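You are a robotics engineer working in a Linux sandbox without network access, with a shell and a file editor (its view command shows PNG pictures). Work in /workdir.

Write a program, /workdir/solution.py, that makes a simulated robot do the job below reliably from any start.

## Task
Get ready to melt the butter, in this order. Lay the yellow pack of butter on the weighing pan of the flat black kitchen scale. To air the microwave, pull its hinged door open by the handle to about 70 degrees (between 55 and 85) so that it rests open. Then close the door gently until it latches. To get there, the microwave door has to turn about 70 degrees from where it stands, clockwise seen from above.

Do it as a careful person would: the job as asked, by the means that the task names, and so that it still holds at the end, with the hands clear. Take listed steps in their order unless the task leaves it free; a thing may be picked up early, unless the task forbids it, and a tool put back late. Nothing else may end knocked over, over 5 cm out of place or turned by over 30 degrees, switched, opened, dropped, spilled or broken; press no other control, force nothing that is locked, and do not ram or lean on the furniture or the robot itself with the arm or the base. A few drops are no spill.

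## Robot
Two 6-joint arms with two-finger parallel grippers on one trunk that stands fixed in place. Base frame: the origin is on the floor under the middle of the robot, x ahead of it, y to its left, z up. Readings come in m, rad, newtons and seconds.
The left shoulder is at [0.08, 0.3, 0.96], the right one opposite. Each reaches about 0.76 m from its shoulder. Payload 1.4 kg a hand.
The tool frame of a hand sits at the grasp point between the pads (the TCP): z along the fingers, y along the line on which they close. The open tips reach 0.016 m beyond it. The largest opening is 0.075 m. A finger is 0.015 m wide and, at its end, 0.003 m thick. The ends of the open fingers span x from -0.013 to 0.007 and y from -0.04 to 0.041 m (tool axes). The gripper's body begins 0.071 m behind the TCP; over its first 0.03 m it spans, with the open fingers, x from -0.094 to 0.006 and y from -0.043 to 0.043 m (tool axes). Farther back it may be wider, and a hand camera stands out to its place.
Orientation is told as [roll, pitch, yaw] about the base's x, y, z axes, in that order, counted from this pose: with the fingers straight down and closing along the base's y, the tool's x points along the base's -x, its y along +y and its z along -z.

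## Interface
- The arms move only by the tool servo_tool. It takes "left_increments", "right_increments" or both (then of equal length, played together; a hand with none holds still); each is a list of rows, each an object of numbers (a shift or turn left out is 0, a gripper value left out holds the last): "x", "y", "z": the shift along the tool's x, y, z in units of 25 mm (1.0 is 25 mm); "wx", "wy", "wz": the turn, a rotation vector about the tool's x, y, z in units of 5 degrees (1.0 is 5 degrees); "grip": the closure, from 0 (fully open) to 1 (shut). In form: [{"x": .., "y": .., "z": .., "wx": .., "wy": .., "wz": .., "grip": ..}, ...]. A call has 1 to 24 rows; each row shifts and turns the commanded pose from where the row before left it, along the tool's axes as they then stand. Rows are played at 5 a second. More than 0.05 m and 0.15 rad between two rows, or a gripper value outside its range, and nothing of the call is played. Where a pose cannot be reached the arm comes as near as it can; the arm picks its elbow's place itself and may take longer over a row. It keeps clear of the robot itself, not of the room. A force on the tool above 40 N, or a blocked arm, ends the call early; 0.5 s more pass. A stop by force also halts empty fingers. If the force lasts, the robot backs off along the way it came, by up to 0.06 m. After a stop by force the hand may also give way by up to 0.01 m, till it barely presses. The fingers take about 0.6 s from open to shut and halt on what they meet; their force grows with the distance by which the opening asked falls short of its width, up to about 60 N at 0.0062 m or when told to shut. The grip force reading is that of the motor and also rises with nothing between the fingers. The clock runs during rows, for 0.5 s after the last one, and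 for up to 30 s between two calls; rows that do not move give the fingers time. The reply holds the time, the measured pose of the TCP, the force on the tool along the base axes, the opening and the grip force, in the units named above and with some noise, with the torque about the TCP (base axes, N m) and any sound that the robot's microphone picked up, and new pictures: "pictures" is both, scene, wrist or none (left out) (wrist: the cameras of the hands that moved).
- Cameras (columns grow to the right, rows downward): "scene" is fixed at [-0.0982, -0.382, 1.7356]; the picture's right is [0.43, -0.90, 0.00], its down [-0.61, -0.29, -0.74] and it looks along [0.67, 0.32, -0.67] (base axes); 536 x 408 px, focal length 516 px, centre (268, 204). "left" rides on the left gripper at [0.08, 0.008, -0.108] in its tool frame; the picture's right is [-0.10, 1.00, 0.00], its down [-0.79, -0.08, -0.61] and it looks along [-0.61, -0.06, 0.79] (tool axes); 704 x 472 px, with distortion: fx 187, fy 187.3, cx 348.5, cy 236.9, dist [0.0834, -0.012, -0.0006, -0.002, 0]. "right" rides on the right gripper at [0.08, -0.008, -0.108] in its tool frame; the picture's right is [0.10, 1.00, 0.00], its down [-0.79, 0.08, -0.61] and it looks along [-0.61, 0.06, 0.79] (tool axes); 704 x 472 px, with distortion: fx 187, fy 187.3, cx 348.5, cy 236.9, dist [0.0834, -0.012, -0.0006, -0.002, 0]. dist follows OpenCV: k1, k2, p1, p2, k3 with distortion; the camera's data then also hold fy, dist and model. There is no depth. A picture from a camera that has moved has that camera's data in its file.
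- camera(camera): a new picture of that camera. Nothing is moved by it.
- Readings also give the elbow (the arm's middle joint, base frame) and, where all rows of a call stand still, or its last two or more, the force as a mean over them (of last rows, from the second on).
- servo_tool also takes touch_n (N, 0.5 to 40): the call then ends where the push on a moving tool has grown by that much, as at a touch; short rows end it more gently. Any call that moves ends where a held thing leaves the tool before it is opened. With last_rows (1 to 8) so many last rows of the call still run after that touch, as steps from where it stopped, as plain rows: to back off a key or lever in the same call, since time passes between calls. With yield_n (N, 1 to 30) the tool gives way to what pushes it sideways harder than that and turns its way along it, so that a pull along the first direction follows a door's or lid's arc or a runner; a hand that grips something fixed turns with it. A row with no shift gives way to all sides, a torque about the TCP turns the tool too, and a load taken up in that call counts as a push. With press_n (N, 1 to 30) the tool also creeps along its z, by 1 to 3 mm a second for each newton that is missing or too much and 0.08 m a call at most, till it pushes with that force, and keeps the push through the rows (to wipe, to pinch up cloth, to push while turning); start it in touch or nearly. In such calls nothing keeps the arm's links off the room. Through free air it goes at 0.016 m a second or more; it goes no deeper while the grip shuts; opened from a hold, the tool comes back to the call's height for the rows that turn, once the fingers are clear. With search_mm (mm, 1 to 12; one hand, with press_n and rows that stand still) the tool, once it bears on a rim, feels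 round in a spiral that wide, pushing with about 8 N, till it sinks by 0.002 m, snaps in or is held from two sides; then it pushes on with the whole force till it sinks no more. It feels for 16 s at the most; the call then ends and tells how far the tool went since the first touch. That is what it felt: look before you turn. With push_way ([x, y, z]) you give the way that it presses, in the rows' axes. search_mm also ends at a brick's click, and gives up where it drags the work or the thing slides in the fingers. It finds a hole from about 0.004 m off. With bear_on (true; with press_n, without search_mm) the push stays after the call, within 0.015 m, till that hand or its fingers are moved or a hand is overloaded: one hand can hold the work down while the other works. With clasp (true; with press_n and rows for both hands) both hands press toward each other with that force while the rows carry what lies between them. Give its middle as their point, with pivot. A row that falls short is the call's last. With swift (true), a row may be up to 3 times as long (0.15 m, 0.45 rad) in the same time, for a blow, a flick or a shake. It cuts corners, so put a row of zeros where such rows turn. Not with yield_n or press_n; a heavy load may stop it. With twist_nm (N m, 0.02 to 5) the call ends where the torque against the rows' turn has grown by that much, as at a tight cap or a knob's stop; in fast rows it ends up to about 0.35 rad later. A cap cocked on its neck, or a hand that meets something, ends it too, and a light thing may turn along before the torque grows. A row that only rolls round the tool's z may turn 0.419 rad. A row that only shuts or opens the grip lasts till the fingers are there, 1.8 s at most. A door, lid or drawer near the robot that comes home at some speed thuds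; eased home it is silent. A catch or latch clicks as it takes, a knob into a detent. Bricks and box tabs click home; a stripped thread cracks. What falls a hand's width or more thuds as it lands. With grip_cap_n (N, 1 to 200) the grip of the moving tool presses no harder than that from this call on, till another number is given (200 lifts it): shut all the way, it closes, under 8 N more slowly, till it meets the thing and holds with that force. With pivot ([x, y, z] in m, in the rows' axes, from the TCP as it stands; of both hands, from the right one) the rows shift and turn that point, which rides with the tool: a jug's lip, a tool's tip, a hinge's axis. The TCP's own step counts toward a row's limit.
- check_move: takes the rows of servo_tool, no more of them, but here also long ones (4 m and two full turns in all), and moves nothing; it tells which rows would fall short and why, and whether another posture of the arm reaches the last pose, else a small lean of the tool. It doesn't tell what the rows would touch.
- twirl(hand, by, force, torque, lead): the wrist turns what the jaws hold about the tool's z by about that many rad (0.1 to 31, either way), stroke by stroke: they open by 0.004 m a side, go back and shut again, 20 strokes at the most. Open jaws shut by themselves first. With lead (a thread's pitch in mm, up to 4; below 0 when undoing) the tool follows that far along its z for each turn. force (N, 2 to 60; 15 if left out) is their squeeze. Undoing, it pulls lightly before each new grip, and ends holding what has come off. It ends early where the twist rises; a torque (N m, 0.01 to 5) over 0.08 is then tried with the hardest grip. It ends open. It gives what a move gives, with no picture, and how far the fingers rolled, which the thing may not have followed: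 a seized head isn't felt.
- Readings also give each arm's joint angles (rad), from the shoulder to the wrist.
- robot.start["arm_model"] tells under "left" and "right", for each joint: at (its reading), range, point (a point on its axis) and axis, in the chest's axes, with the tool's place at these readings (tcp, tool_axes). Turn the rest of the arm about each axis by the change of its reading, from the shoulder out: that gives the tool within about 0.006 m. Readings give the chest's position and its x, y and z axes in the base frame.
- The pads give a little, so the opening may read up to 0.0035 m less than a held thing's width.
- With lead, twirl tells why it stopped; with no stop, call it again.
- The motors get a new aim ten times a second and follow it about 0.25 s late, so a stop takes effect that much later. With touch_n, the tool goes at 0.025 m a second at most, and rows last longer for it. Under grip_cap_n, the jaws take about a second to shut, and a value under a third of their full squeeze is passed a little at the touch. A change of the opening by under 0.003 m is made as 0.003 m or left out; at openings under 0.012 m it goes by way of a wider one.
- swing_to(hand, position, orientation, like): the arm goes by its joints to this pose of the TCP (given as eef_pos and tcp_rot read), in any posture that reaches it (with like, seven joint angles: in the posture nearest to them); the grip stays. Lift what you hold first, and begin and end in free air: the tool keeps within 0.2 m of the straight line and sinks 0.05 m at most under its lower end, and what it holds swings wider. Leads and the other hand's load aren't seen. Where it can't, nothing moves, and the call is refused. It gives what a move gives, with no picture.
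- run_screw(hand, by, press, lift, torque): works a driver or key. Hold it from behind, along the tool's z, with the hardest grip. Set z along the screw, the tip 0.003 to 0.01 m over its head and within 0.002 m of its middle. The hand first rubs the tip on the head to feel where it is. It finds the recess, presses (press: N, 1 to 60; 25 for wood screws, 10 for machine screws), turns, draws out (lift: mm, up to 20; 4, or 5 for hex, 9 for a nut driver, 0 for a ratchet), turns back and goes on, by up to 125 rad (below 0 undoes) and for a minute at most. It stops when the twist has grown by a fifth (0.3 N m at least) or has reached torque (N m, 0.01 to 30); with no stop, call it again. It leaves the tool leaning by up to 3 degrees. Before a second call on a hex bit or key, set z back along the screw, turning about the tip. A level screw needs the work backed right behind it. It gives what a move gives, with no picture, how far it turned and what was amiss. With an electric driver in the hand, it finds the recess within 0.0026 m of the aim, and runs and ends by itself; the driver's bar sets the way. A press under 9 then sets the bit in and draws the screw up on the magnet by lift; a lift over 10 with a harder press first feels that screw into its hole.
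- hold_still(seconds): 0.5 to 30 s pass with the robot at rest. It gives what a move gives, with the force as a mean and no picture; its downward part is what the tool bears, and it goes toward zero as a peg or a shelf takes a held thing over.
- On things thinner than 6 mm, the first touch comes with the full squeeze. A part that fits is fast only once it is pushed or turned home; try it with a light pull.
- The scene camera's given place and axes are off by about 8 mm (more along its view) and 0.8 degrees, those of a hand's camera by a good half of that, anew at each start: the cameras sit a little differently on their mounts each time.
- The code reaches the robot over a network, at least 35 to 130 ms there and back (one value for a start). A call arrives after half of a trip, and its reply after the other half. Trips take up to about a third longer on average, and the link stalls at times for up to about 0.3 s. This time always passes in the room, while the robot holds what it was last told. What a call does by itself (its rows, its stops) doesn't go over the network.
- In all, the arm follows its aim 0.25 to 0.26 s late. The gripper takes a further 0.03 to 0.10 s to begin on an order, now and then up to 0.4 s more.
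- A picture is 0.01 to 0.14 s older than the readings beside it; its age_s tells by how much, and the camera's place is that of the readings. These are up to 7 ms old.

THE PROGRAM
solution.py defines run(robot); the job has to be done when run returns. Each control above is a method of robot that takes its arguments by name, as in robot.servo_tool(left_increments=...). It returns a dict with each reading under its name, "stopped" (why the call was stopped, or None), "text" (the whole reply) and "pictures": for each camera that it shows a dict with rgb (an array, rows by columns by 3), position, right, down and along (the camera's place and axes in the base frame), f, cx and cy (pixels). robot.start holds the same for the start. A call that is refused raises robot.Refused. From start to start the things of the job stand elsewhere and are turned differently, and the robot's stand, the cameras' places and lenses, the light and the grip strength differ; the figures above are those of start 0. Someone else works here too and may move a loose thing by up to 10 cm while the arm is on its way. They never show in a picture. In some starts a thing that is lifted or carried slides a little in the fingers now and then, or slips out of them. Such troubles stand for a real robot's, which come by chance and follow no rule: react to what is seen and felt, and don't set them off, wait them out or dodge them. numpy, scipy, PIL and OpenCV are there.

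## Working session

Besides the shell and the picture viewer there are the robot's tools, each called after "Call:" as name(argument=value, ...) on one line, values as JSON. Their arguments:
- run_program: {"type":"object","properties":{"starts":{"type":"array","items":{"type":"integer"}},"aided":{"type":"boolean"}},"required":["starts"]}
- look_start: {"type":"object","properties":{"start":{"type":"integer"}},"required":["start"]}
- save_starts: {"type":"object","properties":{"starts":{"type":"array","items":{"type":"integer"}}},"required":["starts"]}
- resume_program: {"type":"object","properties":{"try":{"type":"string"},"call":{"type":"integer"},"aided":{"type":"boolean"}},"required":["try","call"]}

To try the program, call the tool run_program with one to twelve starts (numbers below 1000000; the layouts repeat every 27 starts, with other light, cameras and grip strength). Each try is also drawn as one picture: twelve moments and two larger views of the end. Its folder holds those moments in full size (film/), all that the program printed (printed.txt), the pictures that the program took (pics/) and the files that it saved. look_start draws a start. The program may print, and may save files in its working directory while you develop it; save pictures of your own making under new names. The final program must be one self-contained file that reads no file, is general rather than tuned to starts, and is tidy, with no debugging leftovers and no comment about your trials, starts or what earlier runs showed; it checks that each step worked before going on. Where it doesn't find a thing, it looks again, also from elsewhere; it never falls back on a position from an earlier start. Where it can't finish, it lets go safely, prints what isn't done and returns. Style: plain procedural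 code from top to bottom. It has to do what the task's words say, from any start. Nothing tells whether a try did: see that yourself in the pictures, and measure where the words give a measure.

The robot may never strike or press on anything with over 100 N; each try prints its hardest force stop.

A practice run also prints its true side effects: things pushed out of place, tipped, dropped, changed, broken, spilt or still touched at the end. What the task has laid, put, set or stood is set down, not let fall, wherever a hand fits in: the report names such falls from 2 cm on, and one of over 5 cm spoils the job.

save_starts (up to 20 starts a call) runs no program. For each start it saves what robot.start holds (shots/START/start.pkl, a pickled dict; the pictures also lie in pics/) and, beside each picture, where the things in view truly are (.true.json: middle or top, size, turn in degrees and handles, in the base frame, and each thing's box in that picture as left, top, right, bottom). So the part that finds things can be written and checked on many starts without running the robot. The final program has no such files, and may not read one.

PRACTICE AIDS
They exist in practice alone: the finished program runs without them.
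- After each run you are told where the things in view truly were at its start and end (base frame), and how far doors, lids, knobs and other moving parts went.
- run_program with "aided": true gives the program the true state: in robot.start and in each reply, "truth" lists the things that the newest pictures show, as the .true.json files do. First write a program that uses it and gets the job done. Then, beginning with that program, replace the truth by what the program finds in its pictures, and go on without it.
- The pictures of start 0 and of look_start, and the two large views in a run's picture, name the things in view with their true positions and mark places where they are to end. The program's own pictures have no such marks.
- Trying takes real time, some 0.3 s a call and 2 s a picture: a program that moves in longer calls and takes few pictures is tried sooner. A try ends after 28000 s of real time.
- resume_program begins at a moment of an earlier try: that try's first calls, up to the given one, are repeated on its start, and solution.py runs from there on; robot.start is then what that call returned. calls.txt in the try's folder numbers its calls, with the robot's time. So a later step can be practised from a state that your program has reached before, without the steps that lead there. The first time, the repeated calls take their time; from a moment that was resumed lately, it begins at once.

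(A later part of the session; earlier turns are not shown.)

```bash
cd /workdir && cat src/e_door.py
```

```text
# ---------------------------------------------------------------- the door

# Neither arm reaches the handle all along its arc, so the door changes hands on the way.
HANDOVER, AIRING = 27, 70
BAR_OPENING = 0.034
BAR_GRIP = 40  # newtons
PARKED = {"right": FRONT_VIEWS[0], "left": shift(.28, .22, .88) @ aim(-20, 10)}


def find_door(job, hand):
    """Measure the door's angle with this hand's camera, or else with the others."""
    for camera in (hand, "scene", "left" if hand == "right" else "right"):
        if look(job, camera, "door"):
            return door_angle(job)
    raise RuntimeError("the door is not to be seen")


def on_bar(job, angle, grip):
    """The tool at the handle with the door at that angle. It keeps its heading all along the arc."""
    return pose_of(job, "microwave") @ turn("z", -angle) @ shift(*BAR[:2]) @ turn("z", angle) @ grip


def choose_bar_grip(job, hand, target):
    """The grip on the bar, and the angle at or a little short of the target, with the most room."""
    yaw, pitch, height, short = grid(np.arange(-20, 66, 3), (0, 8, 15), (1.025, 1.045, 1.065, 1.09), (0, .004, .008))
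    grips = shift(z=height) @ aim(90 + yaw, 90 + pitch) @ shift(z=-short)
    ends = np.arange(60, target + 1, 2) if target == AIRING else np.array([target])
    balls, held, free = hand_balls(BAR_OPENING), [], []
    for angle in np.append(np.linspace(door_angle(job), ends[0], 4)[:-1], ends):
        turned = copy_of(job, door=turn("z", -angle))
        poses = on_bar(job, angle, grips) @ shift(z=-np.array([[0], [0.05], [0.1]]))
        costs = strain(*room_for(job, hand, poses, balls, solids(turned, ["handle"])), 0.012)
        held.append(costs[0])
        free.append(costs[1:].max(0))
    cost = np.maximum.accumulate(held)[3:] + free[0] + free[3:] + (target - ends[:, None]) / 4
    cost += pitch / 15 + short / 0.006 + abs(height - BAR[2]) / 0.06
    end, best = np.unravel_index(cost.argmin(), cost.shape)
    job.last_grip = [v[best] for v in (yaw, pitch, height, short)], ends[end], np.array(held)[:, best], free[0][best], free[3 + end][best], cost.min()
    return grips[best], ends[end]


def holds_bar(job, hand):
    return abs(job.reading[hand + "_width"] - BAR_WIDTH) < 0.005


def take_bar(job, hand, grip):
    """Come to the handle in stages, with a look before each, and grip it."""
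    if not travel(job, hand, on_bar(job, door_angle(job), grip) @ shift(z=-0.1)):
        return False
    for back in (0.045, 0):
        goal = on_bar(job, find_door(job, hand), grip) @ shift(z=-back)
        set_opening(job, hand, BAR_OPENING)
        if not (follow(job, hand, [goal], 0.05) and settle(job, hand, goal, 0.003)):
            return False
    set_opening(job, hand, 0, grip_cap_n=BAR_GRIP)
    return holds_bar(job, hand)


def lead_door(job, hand, grip, target, speed):
    """Lead the gripped handle along its arc. Note where the door has got to, and how far the arm lags."""
    start = door_angle(job)
    arc = on_bar(job, np.linspace(start, target, int(abs(target - start) / 2.5) + 2)[1:], grip)
    went = follow(job, hand, arc, speed) and holds_bar(job, hand)
    job.lag = went * (job.lag + untwist(inv(tool(job, hand)) @ arc[-1]))
    x, y, _ = place(inv(pose_of(job, "microwave")) @ tool(job, hand) @ inv(grip), [(0, 0, grip[2, 3])])[0]
    assume(job, "door", turn("z", np.degrees(np.arctan2(y, x) - np.arctan2(BAR[1], BAR[0]))), [0] * 5 + [1])
    return went


def swing_door(job, hand, target):
    """Take the door by its handle, turn it to the target angle, let go and see where it stands."""
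    grip, target = choose_bar_grip(job, hand, target)
    way, job.lag = np.sign(target - door_angle(job)), np.zeros(6)
    if take_bar(job, hand, grip) and lead_door(job, hand, grip, target - 4 * way, 0.04):
        job.heard = ""
        for _ in range(5):
            if not lead_door(job, hand, grip, target or -1, 0.015):
                lead_door(job, hand, grip, door_angle(job) - 2 * way, 0.015)
                break
            if "click" in job.heard or (target and way * (target - door_angle(job)) < 0.7):
                break
        # The strained arm would fling the door on: relax it before the fingers open.
        follow(job, hand, [tool(job, hand) @ twist(-job.lag)], 0.04)
    set_opening(job, hand, BAR_OPENING)
    follow(job, hand, [tool(job, hand) @ shift(z=-0.09)], 0.05)
    set_opening(job, hand, OPEN)
    find_door(job, hand)


def air_microwave(job):
    fit_mount(job, photograph(job, "left"))
    for _ in range(7):
        if door_angle(job) < HANDOVER - 5:
            swing_door(job, "right", HANDOVER)
            continue
        travel(job, "right", PARKED["right"])
        swing_door(job, "left", AIRING)
        first = door_angle(job)
        job.robot.hold_still(seconds=4)
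        if abs(find_door(job, "left") - first) < 2 and 57 < door_angle(job) < 83:
            return
    raise RuntimeError("the door does not rest open")


def shut_microwave(job):
    for _ in range(7):
        if door_angle(job) > HANDOVER + 5:
            swing_door(job, "left", HANDOVER)
            continue
        travel(job, "left", PARKED["left"])
        swing_door(job, "right", 0)
        if "click" in job.heard and abs(door_angle(job)) < 1.2:
            return
    raise RuntimeError("the door was not heard to latch")
```

```bash
cd /workdir && cat src/c_move.py
```

```text
# ---------------------------------------------------------------- reach and clearance

IMPOSSIBLE = 100  # the cost of a pose that collides or is out of reach


def posture(hand, poses):
    """For tool poses: the reach to spare, the least turn left in a joint, and points on the arm."""
    up = np.array([0, 0, 1.0])
    side, forward = poses[:, :3, 0], poses[:, :3, 2]
    wrist = poses[:, :3, 3] - OFFSET * side - HAND * forward
    out = (wrist - SHOULDER[hand]) * (1, 1, 0)
    out /= norm(out, axis=1, keepdims=True)

    def raised(angle):
        return np.cos(angle)[:, None] * out + np.sin(angle)[:, None] * up

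    pitch = np.arctan2(forward[:, 2], (forward * out).sum(1))
    swing = np.arcsin(np.clip((forward * np.cross(up, out)).sum(1), -1, 1))
    under = raised(pitch - np.pi / 2)
    roll = np.arctan2((side * np.cross(forward, under)).sum(1), (side * under).sum(1))
    shoulder, bend = SHOULDER[hand] + 0.02 * out, wrist - WRIST * raised(pitch)
    span = bend - shoulder
    length = norm(span, axis=1)
    fold = np.arccos(np.clip((length ** 2 - UPPER_ARM ** 2 - FOREARM ** 2) / (2 * UPPER_ARM * FOREARM), -1, 1))
    lift = (np.arctan2(span[:, 2], (span * out).sum(1))
            + np.arctan2(FOREARM * np.sin(fold), UPPER_ARM + FOREARM * np.cos(fold)))
    elbow = shoulder + UPPER_ARM * raised(lift)
    slack = np.min([1.536 - abs(lift - fold - pitch - 0.24), 1.536 - abs(swing), 2.059 - abs(roll),
                    2.81 - fold, 3.1 - lift, lift + 0.48], 0)
    crook = elbow + 0.06 * raised(lift - fold + 1.33)
    links = [(shoulder + elbow) / 2, elbow, *np.linspace(crook, bend, 8), wrist, wrist - 0.055 * under]
    return UPPER_ARM + FOREARM - length, slack, np.stack(links, 1)


def gap_to(boxes, centres, radii):
    """The least gap between the boxes and each set of balls."""
    points = centres.reshape(-1, 3)
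    least = np.full(len(points), 1.0)
    for pose, low, high in boxes:
        local = place(inv(pose), points).T
        beyond = np.maximum(np.array(low)[:, None] - local, local - np.array(high)[:, None])
        least = np.minimum(least, norm(np.maximum(beyond, 0), axis=0) + np.minimum(beyond.max(0), 0))
    return (least.reshape(centres.shape[:-1]) - radii).min(-1)


def room_for(job, hand, poses, balls, boxes):
    """For true tool poses: the gap to the nearest box, and the reach to spare (both in metres;
    a joint near its stop counts as little reach)."""
    shape, poses = poses.shape[:-2], poses.reshape(-1, 4, 4)
    reach, slack, links = posture(hand, poses @ inv(job.pose[hand]))
    reach = np.minimum(reach, 0.15 * slack)
    near = reach > -0.02
    centres = np.concatenate([place(poses[near], balls[:, :3]), links[near]], 1)
    gap = np.full(len(poses), -0.05)
    gap[near] = gap_to(boxes, centres, np.append(balls[:, 3], LINK_RADII))
    return gap.reshape(shape), reach.reshape(shape)


def strain(gap, reach, wanted):
    """A cost that grows as the gap falls under the wanted one, or the reach runs out."""
    return ((np.maximum(wanted - gap, 0) / 0.004) ** 2 + (np.maximum(0.02 - reach, 0) / 0.012) ** 2
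            + IMPOSSIBLE * ((gap < 0) | (reach < 0)))


def laden(job, hand):
    """The balls of a hand as it is, with the butter if it holds that."""
    balls = hand_balls(job.reading[hand + "_width"])
    if job.held is None:
        return balls
    return np.vstack([balls, np.column_stack([place(job.held, BUTTER_BALLS[:, :3]), BUTTER_BALLS[:, 3]])])


# ---------------------------------------------------------------- moving

def play(job, hand, rows, **options):
    """Play rows, and tell whether they ran to their end with the arm touching nothing."""
    before = tool(job, hand)
    for first in range(0, len(rows), 24):
        job.reading = job.robot.servo_tool(**{hand + "_increments": rows[first:first + 24]}, **options)
        job.heard += job.reading["text"]
        hindered = job.reading["stopped"] or any(sign in job.reading["text"] for sign in ("leant on", "out of reach"))
        if hindered:
            break
    distance, angle = apart(before, tool(job, hand))
    doubt(job, hand, np.sqrt(min(1, distance / 0.15 + angle / 40)) * np.array([.0035] * 3 + [.6, 1, .6]))
    if job.held is not None:
        job.pose["butter"] = tool(job, hand) @ job.held
    return not hindered


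def follow(job, hand, goals, speed=0.1, **options):
    """Move the true tool through the goals on straight lines."""
    rows, last = [], read_tool(job, hand)
    for goal in goals:
        goal = goal @ inv(job.pose[hand])
        distance, angle = apart(last, goal)
        for pose in between(last, goal, int(max(5 * distance / speed, angle / (50 * speed))) + 1):
            step = untwist(inv(last) @ pose) / ([0.025] * 3 + [5] * 3)
            rows.append(dict(zip(("x", "y", "z", "wx", "wy", "wz"), step.tolist())))
            last = pose
    return play(job, hand, rows, **options)


def settle(job, hand, goal, within):
    """The soft joints stop short of their aim: make up for it in small moves."""
    for _ in range(5):
        distance, angle = apart(tool(job, hand), goal)
        if distance < within and angle < 1.5:
            return True
        if distance > 0.03 or not follow(job, hand, [goal], 0.04):
            return False
    return apart(tool(job, hand), goal)[0] < 3 * within


def set_opening(job, hand, width, **options):
    play(job, hand, [{"grip": float(1 - width / OPEN)}, {}, {}], **options)
    return job.reading[hand + "_width"]


def exposure(job, poses):
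    """By how much the held butter would be too high or too near the counter's edge, if it fell."""
    butter = inv(pose_of(job, "microwave")) @ poses @ job.held
    return np.maximum(WORKTOP[0][1] + 0.04 - butter[..., 1, 3], butter[..., 2, 3] - COUNTER - 0.046)


def travel(job, hand, goal):
    """Go to the goal by two waypoints that keep the arm clear. The butter is carried low."""
    start, carrying = tool(job, hand), job.held is not None
    balls, boxes = laden(job, hand), solids(job, ["butter"] if carrying else [])
    end_gaps, end_reach = room_for(job, hand, np.array([start, goal]), balls, boxes)
    spread = np.array([.04, .04, .008, 0, 0, 15] if carrying else [.05, .05, .05, 10, 10, 15])
    plain, detour = between(start, goal, 3)[:2], np.zeros((1, 2, 6))
    for scatter, count in ((0, 1), (1, 60), (1, 60), (.5, 60), (.5, 60), (.25, 60)):
        detours = np.vstack([detour, detour + scatter * spread * job.rng.normal(size=(count, 2, 6))])
        ways = frame(plain[:, :3, 3]) @ twist(detours) @ frame(axes=plain[:, :3, :3])
        stops = np.concatenate([np.broadcast_to(start, (len(ways), 1, 4, 4)), ways,
                                np.broadcast_to(goal, (len(ways), 1, 4, 4))], 1)
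        path = between(stops[:, :-1], stops[:, 1:], 8).reshape(len(ways), -1, 4, 4)
        gap, reach = room_for(job, hand, path, balls, boxes)
        wanted = np.min([end_gaps[0] + 0.15 * apart(start, path)[0], end_gaps[1] + 0.15 * apart(goal, path)[0]], 0)
        lack = np.maximum(np.minimum(wanted, 0.014 if carrying else 0.04) - gap, min(0.015, *end_reach) - reach).max(1)
        if carrying:
            lack = np.maximum(lack, exposure(job, path).max(1) - max(0, exposure(job, start)))
        best = np.argmin(40 * np.maximum(lack, 0) + 0.05 * ((detours / np.maximum(spread, 1e-6)) ** 2).sum((1, 2)) ** 0.5)
        detour = detours[best:best + 1]
        if lack[best] < 0.002:
            break
    job.last_travel = lack[best], gap[best].min(), reach[best].min(), end_gaps
    if (end_gaps[1] < -0.003 or gap[best].min() < min(0.004, *(end_gaps - 0.003))
            or reach[best].min() < min(0, end_reach[0]) - 0.005):
        raise RuntimeError(f"the {hand} arm has no clear way")
    return follow(job, hand, [*ways[best], goal], 0.07 if carrying else 0.12) and settle(job, hand, goal, 0.005)
```

```bash
cd /workdir && cat src/a_shapes.py
```

```text
"""Lay the butter on the scale, air the microwave, and shut its door again.

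Poses are 4x4 matrices in the base frame, in metres and degrees. The things are found by
fitting their outlines to the pictures. The same fit tells how far each hand truly lies from
its readings, so all moves are planned for the true hand.
"""
import itertools
from types import SimpleNamespace

import cv2
import numpy as np
from numpy.linalg import inv, norm
from scipy.ndimage import map_coordinates
from scipy.spatial.transform import Rotation


# ---------------------------------------------------------------- poses

def frame(origin=(0, 0, 0), axes=np.eye(3)):
    origin, axes = np.asarray(origin, float), np.asarray(axes, float)
    pose = np.zeros(np.broadcast_shapes(origin.shape[:-1], axes.shape[:-2]) + (4, 4))
    pose[..., :3, :3], pose[..., :3, 3], pose[..., 3, 3] = axes, origin, 1
    return pose


def shift(x=0, y=0, z=0):
    return frame(np.stack(np.broadcast_arrays(x, y, z), -1))


def twist(step):
    """The pose for a shift and a rotation vector (degrees), six numbers in all."""
    step = np.asarray(step, float)
    axes = Rotation.from_rotvec(step[..., 3:].reshape(-1, 3), degrees=True).as_matrix()
    return frame(step[..., :3], axes.reshape(step.shape[:-1] + (3, 3)))


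def untwist(pose):
    spin = Rotation.from_matrix(pose[..., :3, :3].reshape(-1, 3, 3)).as_rotvec(degrees=True)
    return np.concatenate([pose[..., :3, 3], spin.reshape(pose.shape[:-2] + (3,))], -1)


def turn(axis, angle):
    return twist(np.multiply.outer(angle, np.eye(6)[3 + "xyz".index(axis)]))


def heading(pose):
    return np.degrees(np.arctan2(pose[..., 1, 0], pose[..., 0, 0]))


def place(pose, points):
    return np.asarray(points) @ np.swapaxes(pose[..., :3, :3], -1, -2) + pose[..., None, :3, 3]


def between(start, goal, count):
    """Evenly spaced poses after start, up to and with goal."""
    shares = np.arange(1, count + 1)[:, None] / count
    return start[..., None, :, :] @ twist(untwist(inv(start) @ goal)[..., None, :] * shares)


def apart(one, other):
    """The distance and the angle between two poses."""
    step = untwist(inv(one) @ other)
    return norm(step[..., :3], axis=-1), norm(step[..., 3:], axis=-1)


def aim(yaw, tilt):
    """A tool whose fingers are raised by tilt from straight down, toward the heading yaw."""
    return turn("z", yaw) @ turn("y", 180 - np.asarray(tilt))


def grid(*choices):
    return np.array(list(itertools.product(*choices)), float).T


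# ---------------------------------------------------------------- shapes

EITHER = (0, 0, 0)


def edge(start, end, inward, count, faces=((0, -1, 0), EITHER)):
    """Samples of an edge: a point, one along the edge, one on its dark side (the point itself
    if either side may be the darker), and the normals of the two faces that meet there.
    The edge shows where just one of them is seen."""
    start, end, inward = (np.array(v, float) for v in (start, end, inward))
    points = np.linspace(start, end, count + 2)[1:-1]
    ahead = points + 0.001 * (end - start) / norm(end - start)
    inside = points + 0.001 * np.sign(inward)
    return np.stack(np.broadcast_arrays(points, ahead, inside, *np.array(faces, float)), 1)


def dark_panel(left, right, low, high, y, across, up, seen_from=(0, -1, 0)):
    faces = (seen_from, EITHER)
    return np.concatenate([edge((left, y, low), (right, y, low), (0, 0, 1), across, faces),
                           edge((left, y, high), (right, y, high), (0, 0, -1), across, faces),
                           edge((left, y, low), (left, y, high), (1, 0, 0), up, faces),
                           edge((right, y, low), (right, y, high), (-1, 0, 0), up, faces)])


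def bar_edges():
    """The handle's round bar, as a prism with eight faces."""
    corners = place(turn("z", np.arange(0, 360, 45)), [(1, 0, 0), (1, -.414, 0), (1, .414, 0)])
    return np.concatenate([edge(BAR + .0056 * out - (0, 0, .09), BAR + .0056 * out + (0, 0, .09), EITHER, 12, faces)
                           for out, *faces in corners])


def box_edges(low, high, axes, spacing, corner):
    """The edges of a box that run along the given axes, short of its rounded corners."""
    middle, half, edges = np.add(low, high) / 2, np.subtract(high, low) / 2, []
    for axis, (a, b) in itertools.product(axes, itertools.product((-1, 1), repeat=2)):
        along, one, other = np.roll(np.eye(3), -axis, 0) * [[1], [a], [b]]
        centre, reach = middle + (one + other) * half, along * (half - corner)
        edges.append(edge(centre - reach, centre + reach, -one - other,
                          round(2 * half[axis] / spacing), (one, other)))
    return np.concatenate(edges)


def finger_edges(hand):
    """The outline of the open fingers as their own camera sees it."""
    lines = [((-.0065, -.0375, .0108), (-.0164, -.0375, -.0004), -1, 4),
             ((-.0164, -.0375, -.0004), (-.0332, -.0375, -.0293), -1, 9),
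             ((-.0087, .0375, .0121), (-.018, .0375, .002), 1, 4),
             ((-.018, .0375, .002), (-.0436, .0375, -.0362), 1, 9)]
    for side in (-1, 1):
        lines += [((.004, side * .0433, .0054), (.004, side * .0452, -.0052), -side, 4),
                  ((.004, side * .047, -.012), (.004, side * .0593, -.041), -side, 10)]
    edges = np.concatenate([edge(a, b, (0, dark, 0), count, ((1, 0, 0), (0, 0, 0)))
                            for a, b, dark, count in lines])
    return edges * (1, 1 if hand == "right" else -1, 1)


COUNTER = 0.91
OPEN, FINGERTIP = 0.075, 0.016  # the widest opening, and how far the tips reach beyond the TCP

# The microwave's frame: origin on the floor under the hinge, x to the right along its front,
# y into it. The door's frame is the same, turned about the hinge.
DISPLAY = np.array([0.431, 0, 1.1585])
BAR = np.array([0.3465, -0.0385, 1.061])
BAR_WIDTH = 0.012
CASE = ((-.005, .03, .9), (.486, .4, 1.2))
PANEL = ((.375, 0, .9), (.486, .1, 1.2))
DIAL = ((.41, -.024, 1.045), (.453, 0, 1.089))
KEYS = ((.393, -.005, .95), (.47, 0, .968))
SLAB = ((-.005, 0, .92), (.372, .03, 1.2))
HANDLE = ((.341, -.044, .97), (.353, -.032, 1.153))
POSTS = [((.342, -.04, z - .005), (.352, 0, z + .005)) for z in (.991, 1.131)]
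WORKTOP = ((-.1, -.198, 0), (2, .5, COUNTER))
OVEN_FRONT = ((-.1, -.26, 0), (2, 0, .85))
WALL = ((-1, -2, 0), (-.073, 1, 2))
SHELF = ((-.1, -2, 1.185), (.187, -.475, 1.5))
CUPBOARD = ((-.1, .08, 1.36), (1, .5, 2))

# The scale and the butter have their origin in the middle of their underside.
SCALE = ((-.085, -.11, 0), (.085, .11, .018))
TARE = ((.044, -.096, .018), (.064, -.076, .021))
PAN = np.array([0, 0.018, 0.018])
BUTTER = ((-.05, -.031, 0), (.05, .031, .04))

PANEL_EDGES = np.concatenate([dark_panel(.3895, .4725, 1.1425, 1.176, 0, 8, 4),
                              dark_panel(.3937, .4244, .9512, .967, -.0014, 5, 3),
                              dark_panel(.4377, .4685, .9512, .967, -.0014, 5, 3),
                              edge((.3772, .001, .93), (.3772, .001, 1.19), (-1, 0, 0), 16)])
# Seen at a grazing angle, the window mirrors the room and has no dark outline.
WINDOW_EDGES = dark_panel(.0434, .3188, .972, 1.1564, 0, 20, 14, seen_from=(-.3, -1, 0))
DOOR_EDGES = np.concatenate([WINDOW_EDGES, bar_edges()]
                            + [edge((0, .001, z), (.371, .001, z), EITHER, 12) for z in (.9243, 1.1984)])
END_FACE = ((1, 0, 0), EITHER)
OPEN_DOOR_EDGES = np.concatenate(
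    [DOOR_EDGES] + [edge((.371, y, .925), (.371, y, 1.198), EITHER, 20, END_FACE) for y in (.0008, .0288)]
    + [edge((.371, 0, z), (.371, .029, z), EITHER, 3, END_FACE) for z in (.9243, 1.1984)])
LCD_FACE = ((0, 0, 1), (0, 0, 0))
SCALE_EDGES = np.concatenate(
    [box_edges((-.084, -.1085, .01), (.084, .1085, .0165), (0, 1), .014, .012)]
    + [edge((-.03, y, .018), (.03, y, .018), (0, out, 0), 6, LCD_FACE)
       for y, out in ((-.0972, -1), (-.073, 1))]
    + [edge((x, -.0972, .018), (x, -.073, .018), (x, 0, 0), 3, LCD_FACE) for x in (-.03, .03)])
BUTTER_EDGES = box_edges((-.0492, -.0302, .0008), (.0492, .0302, .0392), (0, 1, 2), .0045, .002)

# The arm: shoulder, link lengths, and the offset of the TCP from the roll axis.
SHOULDER = {"right": np.array([0.06, -0.3, 0.96]), "left": np.array([0.06, 0.3, 0.96])}
UPPER_ARM, FOREARM, WRIST, HAND, OFFSET = 0.264, 0.2522, 0.074, 0.1665, 0.044
LINK_RADII = np.array([.05, .06, .065, .065, .063, .058, .054, .05, .047, .045, .04, .04])


def hand_balls(width):
    """Balls (x, y, z, radius) that fill the camera, the gripper's body and the fingers."""
    balls = [(.087, 0, -.117, .022), (.05, 0, -.12, .012), (.015, 0, -.122, .012),
             (-.044, 0, -.12, .034)]
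    balls += [(x, y, -.086, .016) for x in (-.006, -.044, -.082) for y in (-.031, 0, .031)]
    for z, back, radius in ((.013, -.004, .003), (0, -.016, .0035), (-.012, -.024, .005),
                            (-.026, -.033, .008), (-.042, -.05, .011), (-.062, -.094, .0125)):
        for x in np.linspace(back + radius, .007 - radius, int((.007 - back) / radius / 2.5) + 1):
            balls += [(x, side * (width / 2 + radius), z, radius) for side in (-1, 1)]
    return np.array(balls)


BUTTER_BALLS = grid(np.linspace(-.042, .042, 6), (-.023, 0, .023), (.008, .032), (.008,)).T
```

```bash
cd /workdir && cat src/b_see.py
```

```text
# ---------------------------------------------------------------- what is known

# Each of these has a pose and six rows in one joint covariance. For the hands and cameras the
# pose is the step from where they are read to where they truly are; the microwave's pose is
# kept at its display, and the door's is its turn about the hinge.
UNKNOWNS = ("right", "left", "scene", "right camera", "left camera",
            "microwave", "door", "scale", "butter")


def rows_of(name):
    return slice(6 * UNKNOWNS.index(name), 6 * UNKNOWNS.index(name) + 6)


def assume(job, name, pose, spread):
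    """Start anew on one unknown, from a pose and the spread of its six numbers."""
    job.pose[name], rows = pose, rows_of(name)
    job.cov[rows], job.cov[:, rows] = 0, 0
    job.cov[rows, rows] = np.diag(np.square(spread))


def doubt(job, name, spread):
    job.cov[rows_of(name), rows_of(name)] += np.diag(np.square(spread))


def new_job(robot):
    size = 6 * len(UNKNOWNS)
    job = SimpleNamespace(robot=robot, reading=robot.start, pose={}, cov=np.zeros((size, size)),
                          found=set(), seen=set(), held=None, heard="", lag=np.zeros(6),
                          mount_match={"right": 0, "left": 0}, rng=np.random.default_rng(0))
    for name in UNKNOWNS:
        assume(job, name, frame(), [0] * 6)
    for hand in ("right", "left"):
        doubt(job, hand, [.005] * 3 + [2.5] * 3)
    doubt(job, "scene", [.008] * 3 + [.7] * 3)
    return job


def copy_of(job, **poses):
    """A copy to try things on, with some of the poses changed."""
    return SimpleNamespace(**{**vars(job), "pose": {**job.pose, **poses}, "cov": job.cov.copy()})


def read_tool(job, hand):
    spin = Rotation.from_euler("xyz", job.reading[hand + "_tcp_rot"]).as_matrix()
    return frame(job.reading[hand + "_eef_pos"], spin) @ aim(0, 0)


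def tool(job, hand):
    return read_tool(job, hand) @ job.pose[hand]


def pose_of(job, name, poses=None):
    """Where a thing or a hand is, by the present estimate or by the given one."""
    poses = poses or job.pose
    if name in ("right", "left"):
        return read_tool(job, name) @ poses[name]
    if name == "microwave":
        return poses[name] @ shift(-DISPLAY[0])
    if name == "door":
        return pose_of(job, "microwave", poses) @ poses[name]
    return poses[name]


def door_angle(job):
    return -heading(job.pose["door"])


def solids(job, without=()):
    """The boxes (pose, low corner, high corner) that the things fill."""
    parts = {"microwave": [CASE, PANEL, DIAL, KEYS], "door": [SLAB] + POSTS, "handle": [HANDLE],
             "room": [WORKTOP, OVEN_FRONT, WALL, SHELF, CUPBOARD],
             "scale": [SCALE, TARE], "butter": [BUTTER]}
    owner = {"handle": "door", "room": "microwave"}
    return [(pose_of(job, owner.get(part, part)), *box) for part, boxes in parts.items()
            if owner.get(part, part) in job.found and part not in without for box in boxes]


# ---------------------------------------------------------------- pictures

def photograph(job, camera):
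    """Take a picture and prepare it: darkness, yellowness, and the pixels that are of use."""
    if camera == "scene":
        reply = job.robot.camera(camera=camera)
    else:
        reply = job.reading = job.robot.servo_tool(**{camera + "_increments": [{}]}, pictures="wrist")
    view = SimpleNamespace(name=camera, **reply["pictures"][camera])
    view.given = frame(view.position, Rotation.from_matrix(
        np.column_stack([view.right, view.down, view.along])).as_matrix())
    view.rgb = view.rgb.astype(np.float32)
    view.rgb *= 130 / np.median(view.rgb, (0, 1))
    grey = view.rgb.mean(2)
    view.dark = -grey / (cv2.GaussianBlur(grey, (0, 0), 12) + 15)
    view.yellow = (view.rgb[..., :2].mean(2) - view.rgb[..., 2]) / 40
    view.clear = np.zeros(grey.shape, np.uint8)
    view.clear[3:-3, 3:-3] = 1
    if camera != "scene":
        view.mount = inv(read_tool(job, camera)) @ view.given
        mask_own_hand(job, view)
    return view


def camera_pose(job, view, poses=None):
    poses = poses or job.pose
    if view.name == "scene":
        return view.given @ poses["scene"]
    return pose_of(job, view.name, poses) @ view.mount @ poses[view.name + " camera"]


def project(view, points):
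    """Pixels of points that are given in the camera's axes."""
    depth = np.maximum(points[..., 2], 0.001)
    x, y = points[..., 0] / depth, points[..., 1] / depth
    k1, k2, p1, p2, k3 = map(float, getattr(view, "dist", [0] * 5))
    r2 = np.minimum(x * x + y * y, 5)
    gain = 1 + r2 * (k1 + r2 * (k2 + r2 * k3))
    u = view.f * (x * gain + 2 * p1 * x * y + p2 * (r2 + 2 * x * x)) + view.cx
    v = getattr(view, "fy", view.f) * (y * gain + p1 * (r2 + 2 * y * y) + 2 * p2 * x * y) + view.cy
    return np.stack([u, v], -1) - 0.5


def pick(image, pixels):
    pixels = pixels.astype(np.float32)
    return cv2.remap(image, pixels[..., 0], pixels[..., 1], cv2.INTER_LINEAR)


def mask_own_hand(job, view):
    half = job.reading[view.name + "_width"] / 2
    hulls = [grid((-.094, .008), (-.05, .05), (-.1, -.066)).T,
             grid((-.074, -.014), (-.034, .034), (-.18, -.1)).T]
    for side in (-1, 1):
        hulls.append(np.array([(x, side * (half + y), z) for x, y, z in (
            (.007, 0, .016), (.007, .005, .016), (-.006, 0, .016), (-.04, 0, -.036),
            (-.094, 0, -.071), (.006, .026, -.048), (.006, .026, -.071), (.006, 0, -.071))]))
    to_camera = inv(view.mount @ job.pose[view.name + " camera"])
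    for hull in hulls:
        outline = cv2.convexHull(project(view, place(to_camera, hull)).round().astype(np.int32))
        cv2.fillConvexPoly(view.clear, outline, 0)
        cv2.polylines(view.clear, [outline], True, 0, 9)


def in_sight(job, view, points, boxes):
    """Which points (base frame) show in the picture and lie behind none of the boxes."""
    camera = camera_pose(job, view)
    local = place(inv(camera), points)
    seen = (local[:, 2] > 0.4 * norm(local, axis=1)) & (pick(view.clear, project(view, local)[None])[0] > 0)
    for pose, low, high in boxes:
        eye = place(inv(pose), camera[None, :3, 3])
        ray = place(inv(pose), points) - eye + 1e-9
        hits = np.stack([(low - eye) / ray, (high - eye) / ray])
        enter, leave = hits.min(0).max(1), hits.max(0).min(1)
        seen &= (enter > leave) | (leave < 0) | (enter > 1 - 0.006 / norm(ray, axis=1))
    return seen


# ---------------------------------------------------------------- fitting outlines

def outline_in(job, view, parts, steps):
    """For each step of the unknowns: the pixels of the edge samples, their normals, the sign of
    their dark side along these (0 for either), and how much they count: nothing unless they
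    belong to the outline, and little on an edge that is seen end-on."""
    names = {view.name, view.name + " camera", "microwave", *parts} & set(UNKNOWNS)
    poses = {name: job.pose[name] @ twist(steps[:, rows_of(name)]) for name in names}
    to_camera = inv(camera_pose(job, view, poses))
    pixels, shown = [], []
    for name, edges in parts.items():
        pose = to_camera @ pose_of(job, name, poses)
        local = place(pose, edges[:, :3].reshape(-1, 3)).reshape(len(steps), -1, 3, 3)
        eye = inv(pose)[:, None, :3, 3] - edges[:, 0]
        facing = np.einsum("knj,nfj->knf", eye, edges[:, 3:]) > 0
        across = norm(np.cross(eye, edges[:, 1] - edges[:, 0]), axis=-1) / (0.001 * norm(eye, axis=-1))
        pixels.append(project(view, local))
        shown.append((facing[..., 0] != facing[..., 1]) * (local[..., 0, 2] > 0.02)
                     * np.clip((across - 0.2) / 0.3, 0.05, 1))
    pixels = np.concatenate(pixels, 1)
    normals = (pixels[:, :, 1] - pixels[:, :, 0])[..., ::-1] * (1, -1)
    normals /= norm(normals, axis=-1, keepdims=True) + 1e-12
    sides = np.sign(((pixels[:, :, 2] - pixels[:, :, 0]) * normals).sum(-1).round(6))
    return pixels[:, :, 0], normals, sides, np.concatenate(shown, 1)


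def toward(sides, rise):
    return np.where(sides == 0, abs(rise), sides * rise)


def rough_fits(job, view, parts, image, clear, basis, count):
    """The few draws from the present doubt whose outlines lie best on the picture's edges."""
    sparse = {name: edges[::2] for name, edges in parts.items()}
    draws = 1.3 * job.rng.normal(size=(count, basis.shape[1]))
    for blur, spread in ((5, .3), (3.5, .15), (2.5, .08), (1.5, 0)):
        soft = cv2.GaussianBlur(image, (0, 0), blur)
        slope = np.stack(np.gradient(soft)[::-1], -1) * blur
        slope *= (clear / (norm(slope, axis=-1) + 0.1))[..., None]
        scores = []
        for some in np.array_split(draws, len(draws) // 500 + 1):
            pixels, normals, sides, shown = outline_in(job, view, sparse, some @ basis.T)
            match = (toward(sides, (pick(slope, pixels) * normals).sum(-1)) * shown).sum(1)
            scores.append(match / (shown.sum(1) + 1) - 0.002 * (some ** 2).sum(1))
        best = draws[np.argsort(-np.concatenate(scores))[:count // 50]]
        brood = np.repeat(best, 20, 0)
        draws = np.concatenate([best, brood + spread * job.rng.normal(size=brood.shape)])
    return best[:3]


def nearest_edges(image, pixels, normals, sides, span):
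    """How far along its normal each sample is from the picture's edge, and the edge's contrast."""
    steps = np.arange(-span - 1, span + 1.25, 0.5)
    sideways = normals[:, None, None, ::-1] * (1, -1) * np.array([-1, 0, 1])[:, None]
    spots = pixels[:, None, None] + steps[:, None, None] * normals[:, None, None] + sideways
    profile = map_coordinates(image, [spots[..., 1], spots[..., 0]], order=1, mode="nearest").mean(2)
    rise, steps = toward(sides[:, None], profile[:, 4:] - profile[:, :-4]), steps[2:-2]
    peaks = (rise[:, 1:-1] >= rise[:, :-2]) & (rise[:, 1:-1] >= rise[:, 2:])
    top = 1 + np.argmax(rise[:, 1:-1] * peaks * np.exp(-0.5 * (steps[1:-1] / span) ** 2), 1)
    before, at, after = (rise[np.arange(len(rise)), top + k] for k in (-1, 0, 1))
    fine = 0.25 * (before - after) / np.minimum(before - 2 * at + after, -1e-6)
    return steps[top] + np.clip(fine, -0.25, 0.25), at * peaks[np.arange(len(rise)), top - 1]


def fine_fit(job, view, parts, image, basis, draw, usable):
    """Draw an outline onto the edges near it. Gives the fit, its weight, and the counts of samples used and met."""
    size = basis.shape[1]
    for span in (8, 5, 4, 3, 2, 2):
        nudged = np.vstack([draw, draw + 0.001 * np.eye(size)])
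        pixels, normals, sides, shown = outline_in(job, view, parts, nudged @ basis.T)
        slopes = ((pixels[1:] - pixels[0]) * normals[0]).sum(-1).T / 0.001
        offsets, contrast = nearest_edges(image, pixels[0], normals[0], sides[0], span)
        used, change = shown[0] * usable, np.zeros(size)
        for _ in range(5):
            weights = (used > 0) * (contrast > 0.08) / (1 + (4 * (offsets - slopes @ change) / span) ** 2) / 2
            weight = slopes.T @ (slopes * weights[:, None]) + np.eye(size)
            change = np.linalg.solve(weight, slopes.T @ (weights * offsets) - draw)
        draw = draw + change
    return draw, weight, used.sum(), used[(contrast > 0.08) & (abs(offsets - slopes @ change) < 1.4)].sum()


def fit(job, view, parts, count=1000, proof=7):
    """Fit the outlines of the parts to the picture. If they match, learn from it and tell how well."""
    image = view.yellow if "butter" in parts else view.dark
    own_fingers = view.name in parts
    values, vectors = np.linalg.eigh(job.cov)
    basis = (vectors * np.sqrt(abs(values)))[:, values > 1e-10]
    clear = np.ones_like(view.clear) if own_fingers else view.clear
    best = None
    for draw in [np.zeros(basis.shape[1]), *rough_fits(job, view, parts, image, clear, basis, count)]:
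        trial = copy_of(job, **{name: job.pose[name] @ twist(basis[rows_of(name)] @ draw) for name in UNKNOWNS})
        points = np.concatenate([place(pose_of(trial, name), edges[:, 0]) for name, edges in parts.items()])
        usable = own_fingers | in_sight(trial, view, points, solids(trial, {"room", *parts} - {"microwave", "door"}))
        draw, weight, used, met = fine_fit(job, view, parts, image, basis, draw, usable)
        merit = met - 0.3 * used - 0.5 * draw @ draw
        if best is None or merit > best[0]:
            best = merit, draw, weight, used, met
    _, draw, weight, used, met = best
    job.last_fit = used, met, draw @ draw
    if met < 0.55 * used + proof or draw @ draw > 40:
        return 0
    job.pose = {name: job.pose[name] @ twist(basis[rows_of(name)] @ draw) for name in UNKNOWNS}
    job.cov = basis @ inv(weight) @ basis.T
    return met / used


def fit_mount(job, view):
    """The open fingers show how a hand's camera sits on its mount. The best fit so far is kept."""
    name, trial = view.name + " camera", copy_of(job)
    trial.cov[:] = 0
    assume(trial, name, frame(), [.004] * 3 + [.3] * 3)
    match = fit(trial, view, {view.name: finger_edges(view.name)}, 2000)
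    if match > job.mount_match[view.name]:
        job.pose[name], job.mount_match[view.name] = trial.pose[name], match


# ---------------------------------------------------------------- finding the things

OUTLINES = {"scale": SCALE_EDGES, "butter": BUTTER_EDGES}


def ray_to_display(job, view):
    """The camera's place and its line of sight to the microwave's cyan digits, or None."""
    red, green, blue = np.moveaxis(view.rgb, 2, 0)
    cyan = np.clip(np.minimum(green, blue) - red - abs(green - blue) - 12, 0, None) * view.clear
    cyan = cv2.GaussianBlur(cyan * (cv2.erode(red, np.ones((7, 7))) < 60), (0, 0), 6)
    if cyan.max() < 0.5:
        return None
    row, column = np.unravel_index(cyan.argmax(), cyan.shape)
    lens = np.array([[view.f, 0, view.cx], [0, view.f, view.cy], [0, 0, 1]])
    flat = cv2.undistortPoints(np.array([[[column, row]]], float), lens, getattr(view, "dist", None))
    camera = camera_pose(job, view)
    ray = camera[:3, :3] @ np.append(flat, 1)
    return camera[:3, 3], ray / norm(ray)


def spot_microwave(job, view):
    """Search the microwave's front along the line of sight to its display."""
    sight = ray_to_display(job, view)
    if sight is None:
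        return False
    eye, ray = sight
    bearing = np.degrees(np.arctan2(ray[1], ray[0]))
    for distance, slant in itertools.product((0.4, 0.55, 0.28), (-45, -10, 25)):
        x, y = eye[:2] + distance * ray[:2] / norm(ray[:2])
        along = np.array([-np.sin(np.radians(-slant)), np.cos(np.radians(slant))])
        assume(job, "microwave", shift(x, y) @ turn("z", bearing + slant - 90), [.012, .012, .002, 0, 0, 12])
        corner = rows_of("microwave").start
        job.cov[corner:corner + 2, corner:corner + 2] += 0.06 ** 2 * np.outer(along, along)
        job.found |= {"microwave", "door"}
        if fit(job, view, {"microwave": PANEL_EDGES, "door": WINDOW_EDGES}, 6000):
            return True
    job.found.clear()
    return False


def fit_front(job, view):
    door = OPEN_DOOR_EDGES if door_angle(job) > 12 else DOOR_EDGES
    return fit(job, view, {"microwave": PANEL_EDGES, "door": door}, 2000)


def spot_door(job, view):
    """Fit the microwave's front with the door at one angle after the other, the nearest first."""
    row, last = rows_of("door").stop - 1, door_angle(job)
    best, best_match = None, 0.72
    for angle in sorted(np.arange(last % 4 - 4, 100, 4), key=lambda angle: abs(angle - last)):
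        trial = copy_of(job)
        assume(trial, "door", turn("z", -angle), [0] * 5 + [1.5])
        match = fit_front(trial, view)
        if match > best_match and trial.cov[row, row] < 0.7:
            best, best_match = trial, match
        if best and best_match > 0.86 - 0.005 * abs(angle - last):
            job.pose, job.cov = best.pose, best.cov
            return True
    return False


def likely_places(job, view, name):
    """The places on the counter that look most like the yellow butter or the black scale."""
    x, y = np.meshgrid(np.arange(0, 0.95, 0.006), np.arange(-0.22, 0.3, 0.006))
    points = place(pose_of(job, "microwave") @ shift(z=COUNTER + 0.02), np.stack([x, y, 0 * x], -1))
    camera = camera_pose(job, view)
    seen = in_sight(job, view, points.reshape(-1, 3), solids(job, ("room", "scale", "butter"))).reshape(x.shape)
    colours = pick(view.rgb, project(view, place(inv(camera), points)))
    if name == "butter":
        alike, radius = colours[..., :2].min(2) > 1.7 * colours[..., 2] + 12, 4
    else:
        seen &= camera[2, 3] - points[..., 2] > 0.2 * norm(camera[:3, 3] - points, axis=2)
        brightness = colours.max(2)
        alike, radius = brightness < 0.45 * np.percentile(brightness[seen], 75) if seen.any() else seen, 9
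    score = cv2.GaussianBlur((alike & seen).astype(np.float32), (0, 0), radius, borderType=cv2.BORDER_CONSTANT)
    places = []
    while score.max() > 0.2 and len(places) < 3:
        row, column = np.unravel_index(score.argmax(), score.shape)
        places.append(points[row, column, :2])
        cv2.circle(score, (int(column), int(row)), 2 * radius, 0, -1)
    return places


def rests_on_scale(job, point):
    x, y, _ = place(inv(job.pose["scale"]), [point])[0]
    return "scale" in job.found and abs(x) < SCALE[1][0] and abs(y) < SCALE[1][1]


def spot(job, view, name):
    """Find the scale or the butter: near where it last was, or else anywhere clear of the microwave."""
    parts = {name: OUTLINES[name]}
    if name in job.found:
        doubt(job, name, [.004, .004, .001, 0, 0, 3])
        if fit(job, view, parts):
            return True
    for x, y in likely_places(job, view, name):
        z = COUNTER + (PAN[2] if name == "butter" and rests_on_scale(job, (x, y, COUNTER)) else 0)
        for spread in ([.015, .015, .002, 0, 0, 45], [.015, .015, .008, 6, 6, 45]):
            trial = copy_of(job)
            assume(trial, name, shift(x, y, z) @ turn("z", heading(job.pose["microwave"])), spread)
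            if not fit(trial, view, parts, 4000, proof=12):
                continue
            outline = place(trial.pose[name], parts[name][:, 0])
            if gap_to(solids(trial, ("room", "scale", "butter")), outline, 0) > -0.015:
                job.pose, job.cov = trial.pose, trial.cov
                job.found.add(name)
                return True
    return False


def spot_in_hand(job, view):
    """Find how the butter lies between the fingers. It may have slid down."""
    assume(job, "butter", tool(job, "right") @ job.held, [.005, .003, .008, 2.5, 1, 3])
    seen = fit(job, view, {"butter": BUTTER_EDGES}, 2000)
    job.held = inv(tool(job, "right")) @ job.pose["butter"]
    return seen


def look(job, camera, *names):
    """Take a picture, and tell whether it shows all the named things."""
    view = photograph(job, camera)
    if camera != "scene" and job.reading[camera + "_width"] > OPEN - 0.002:
        fit_mount(job, view)
    if "door" in names:
        seen = {"door": spot_door(job, view)}
    else:
        seen = {"microwave": fit_front(job, view) if job.found else spot_microwave(job, view)}
    for name in names:
        if name == "butter" and job.held is not None:
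            seen[name] = spot_in_hand(job, view)
        elif name in OUTLINES:
            seen[name] = spot(job, view, name)
    job.seen = {name for name in seen if seen[name]}
    return job.seen >= set(names)
```

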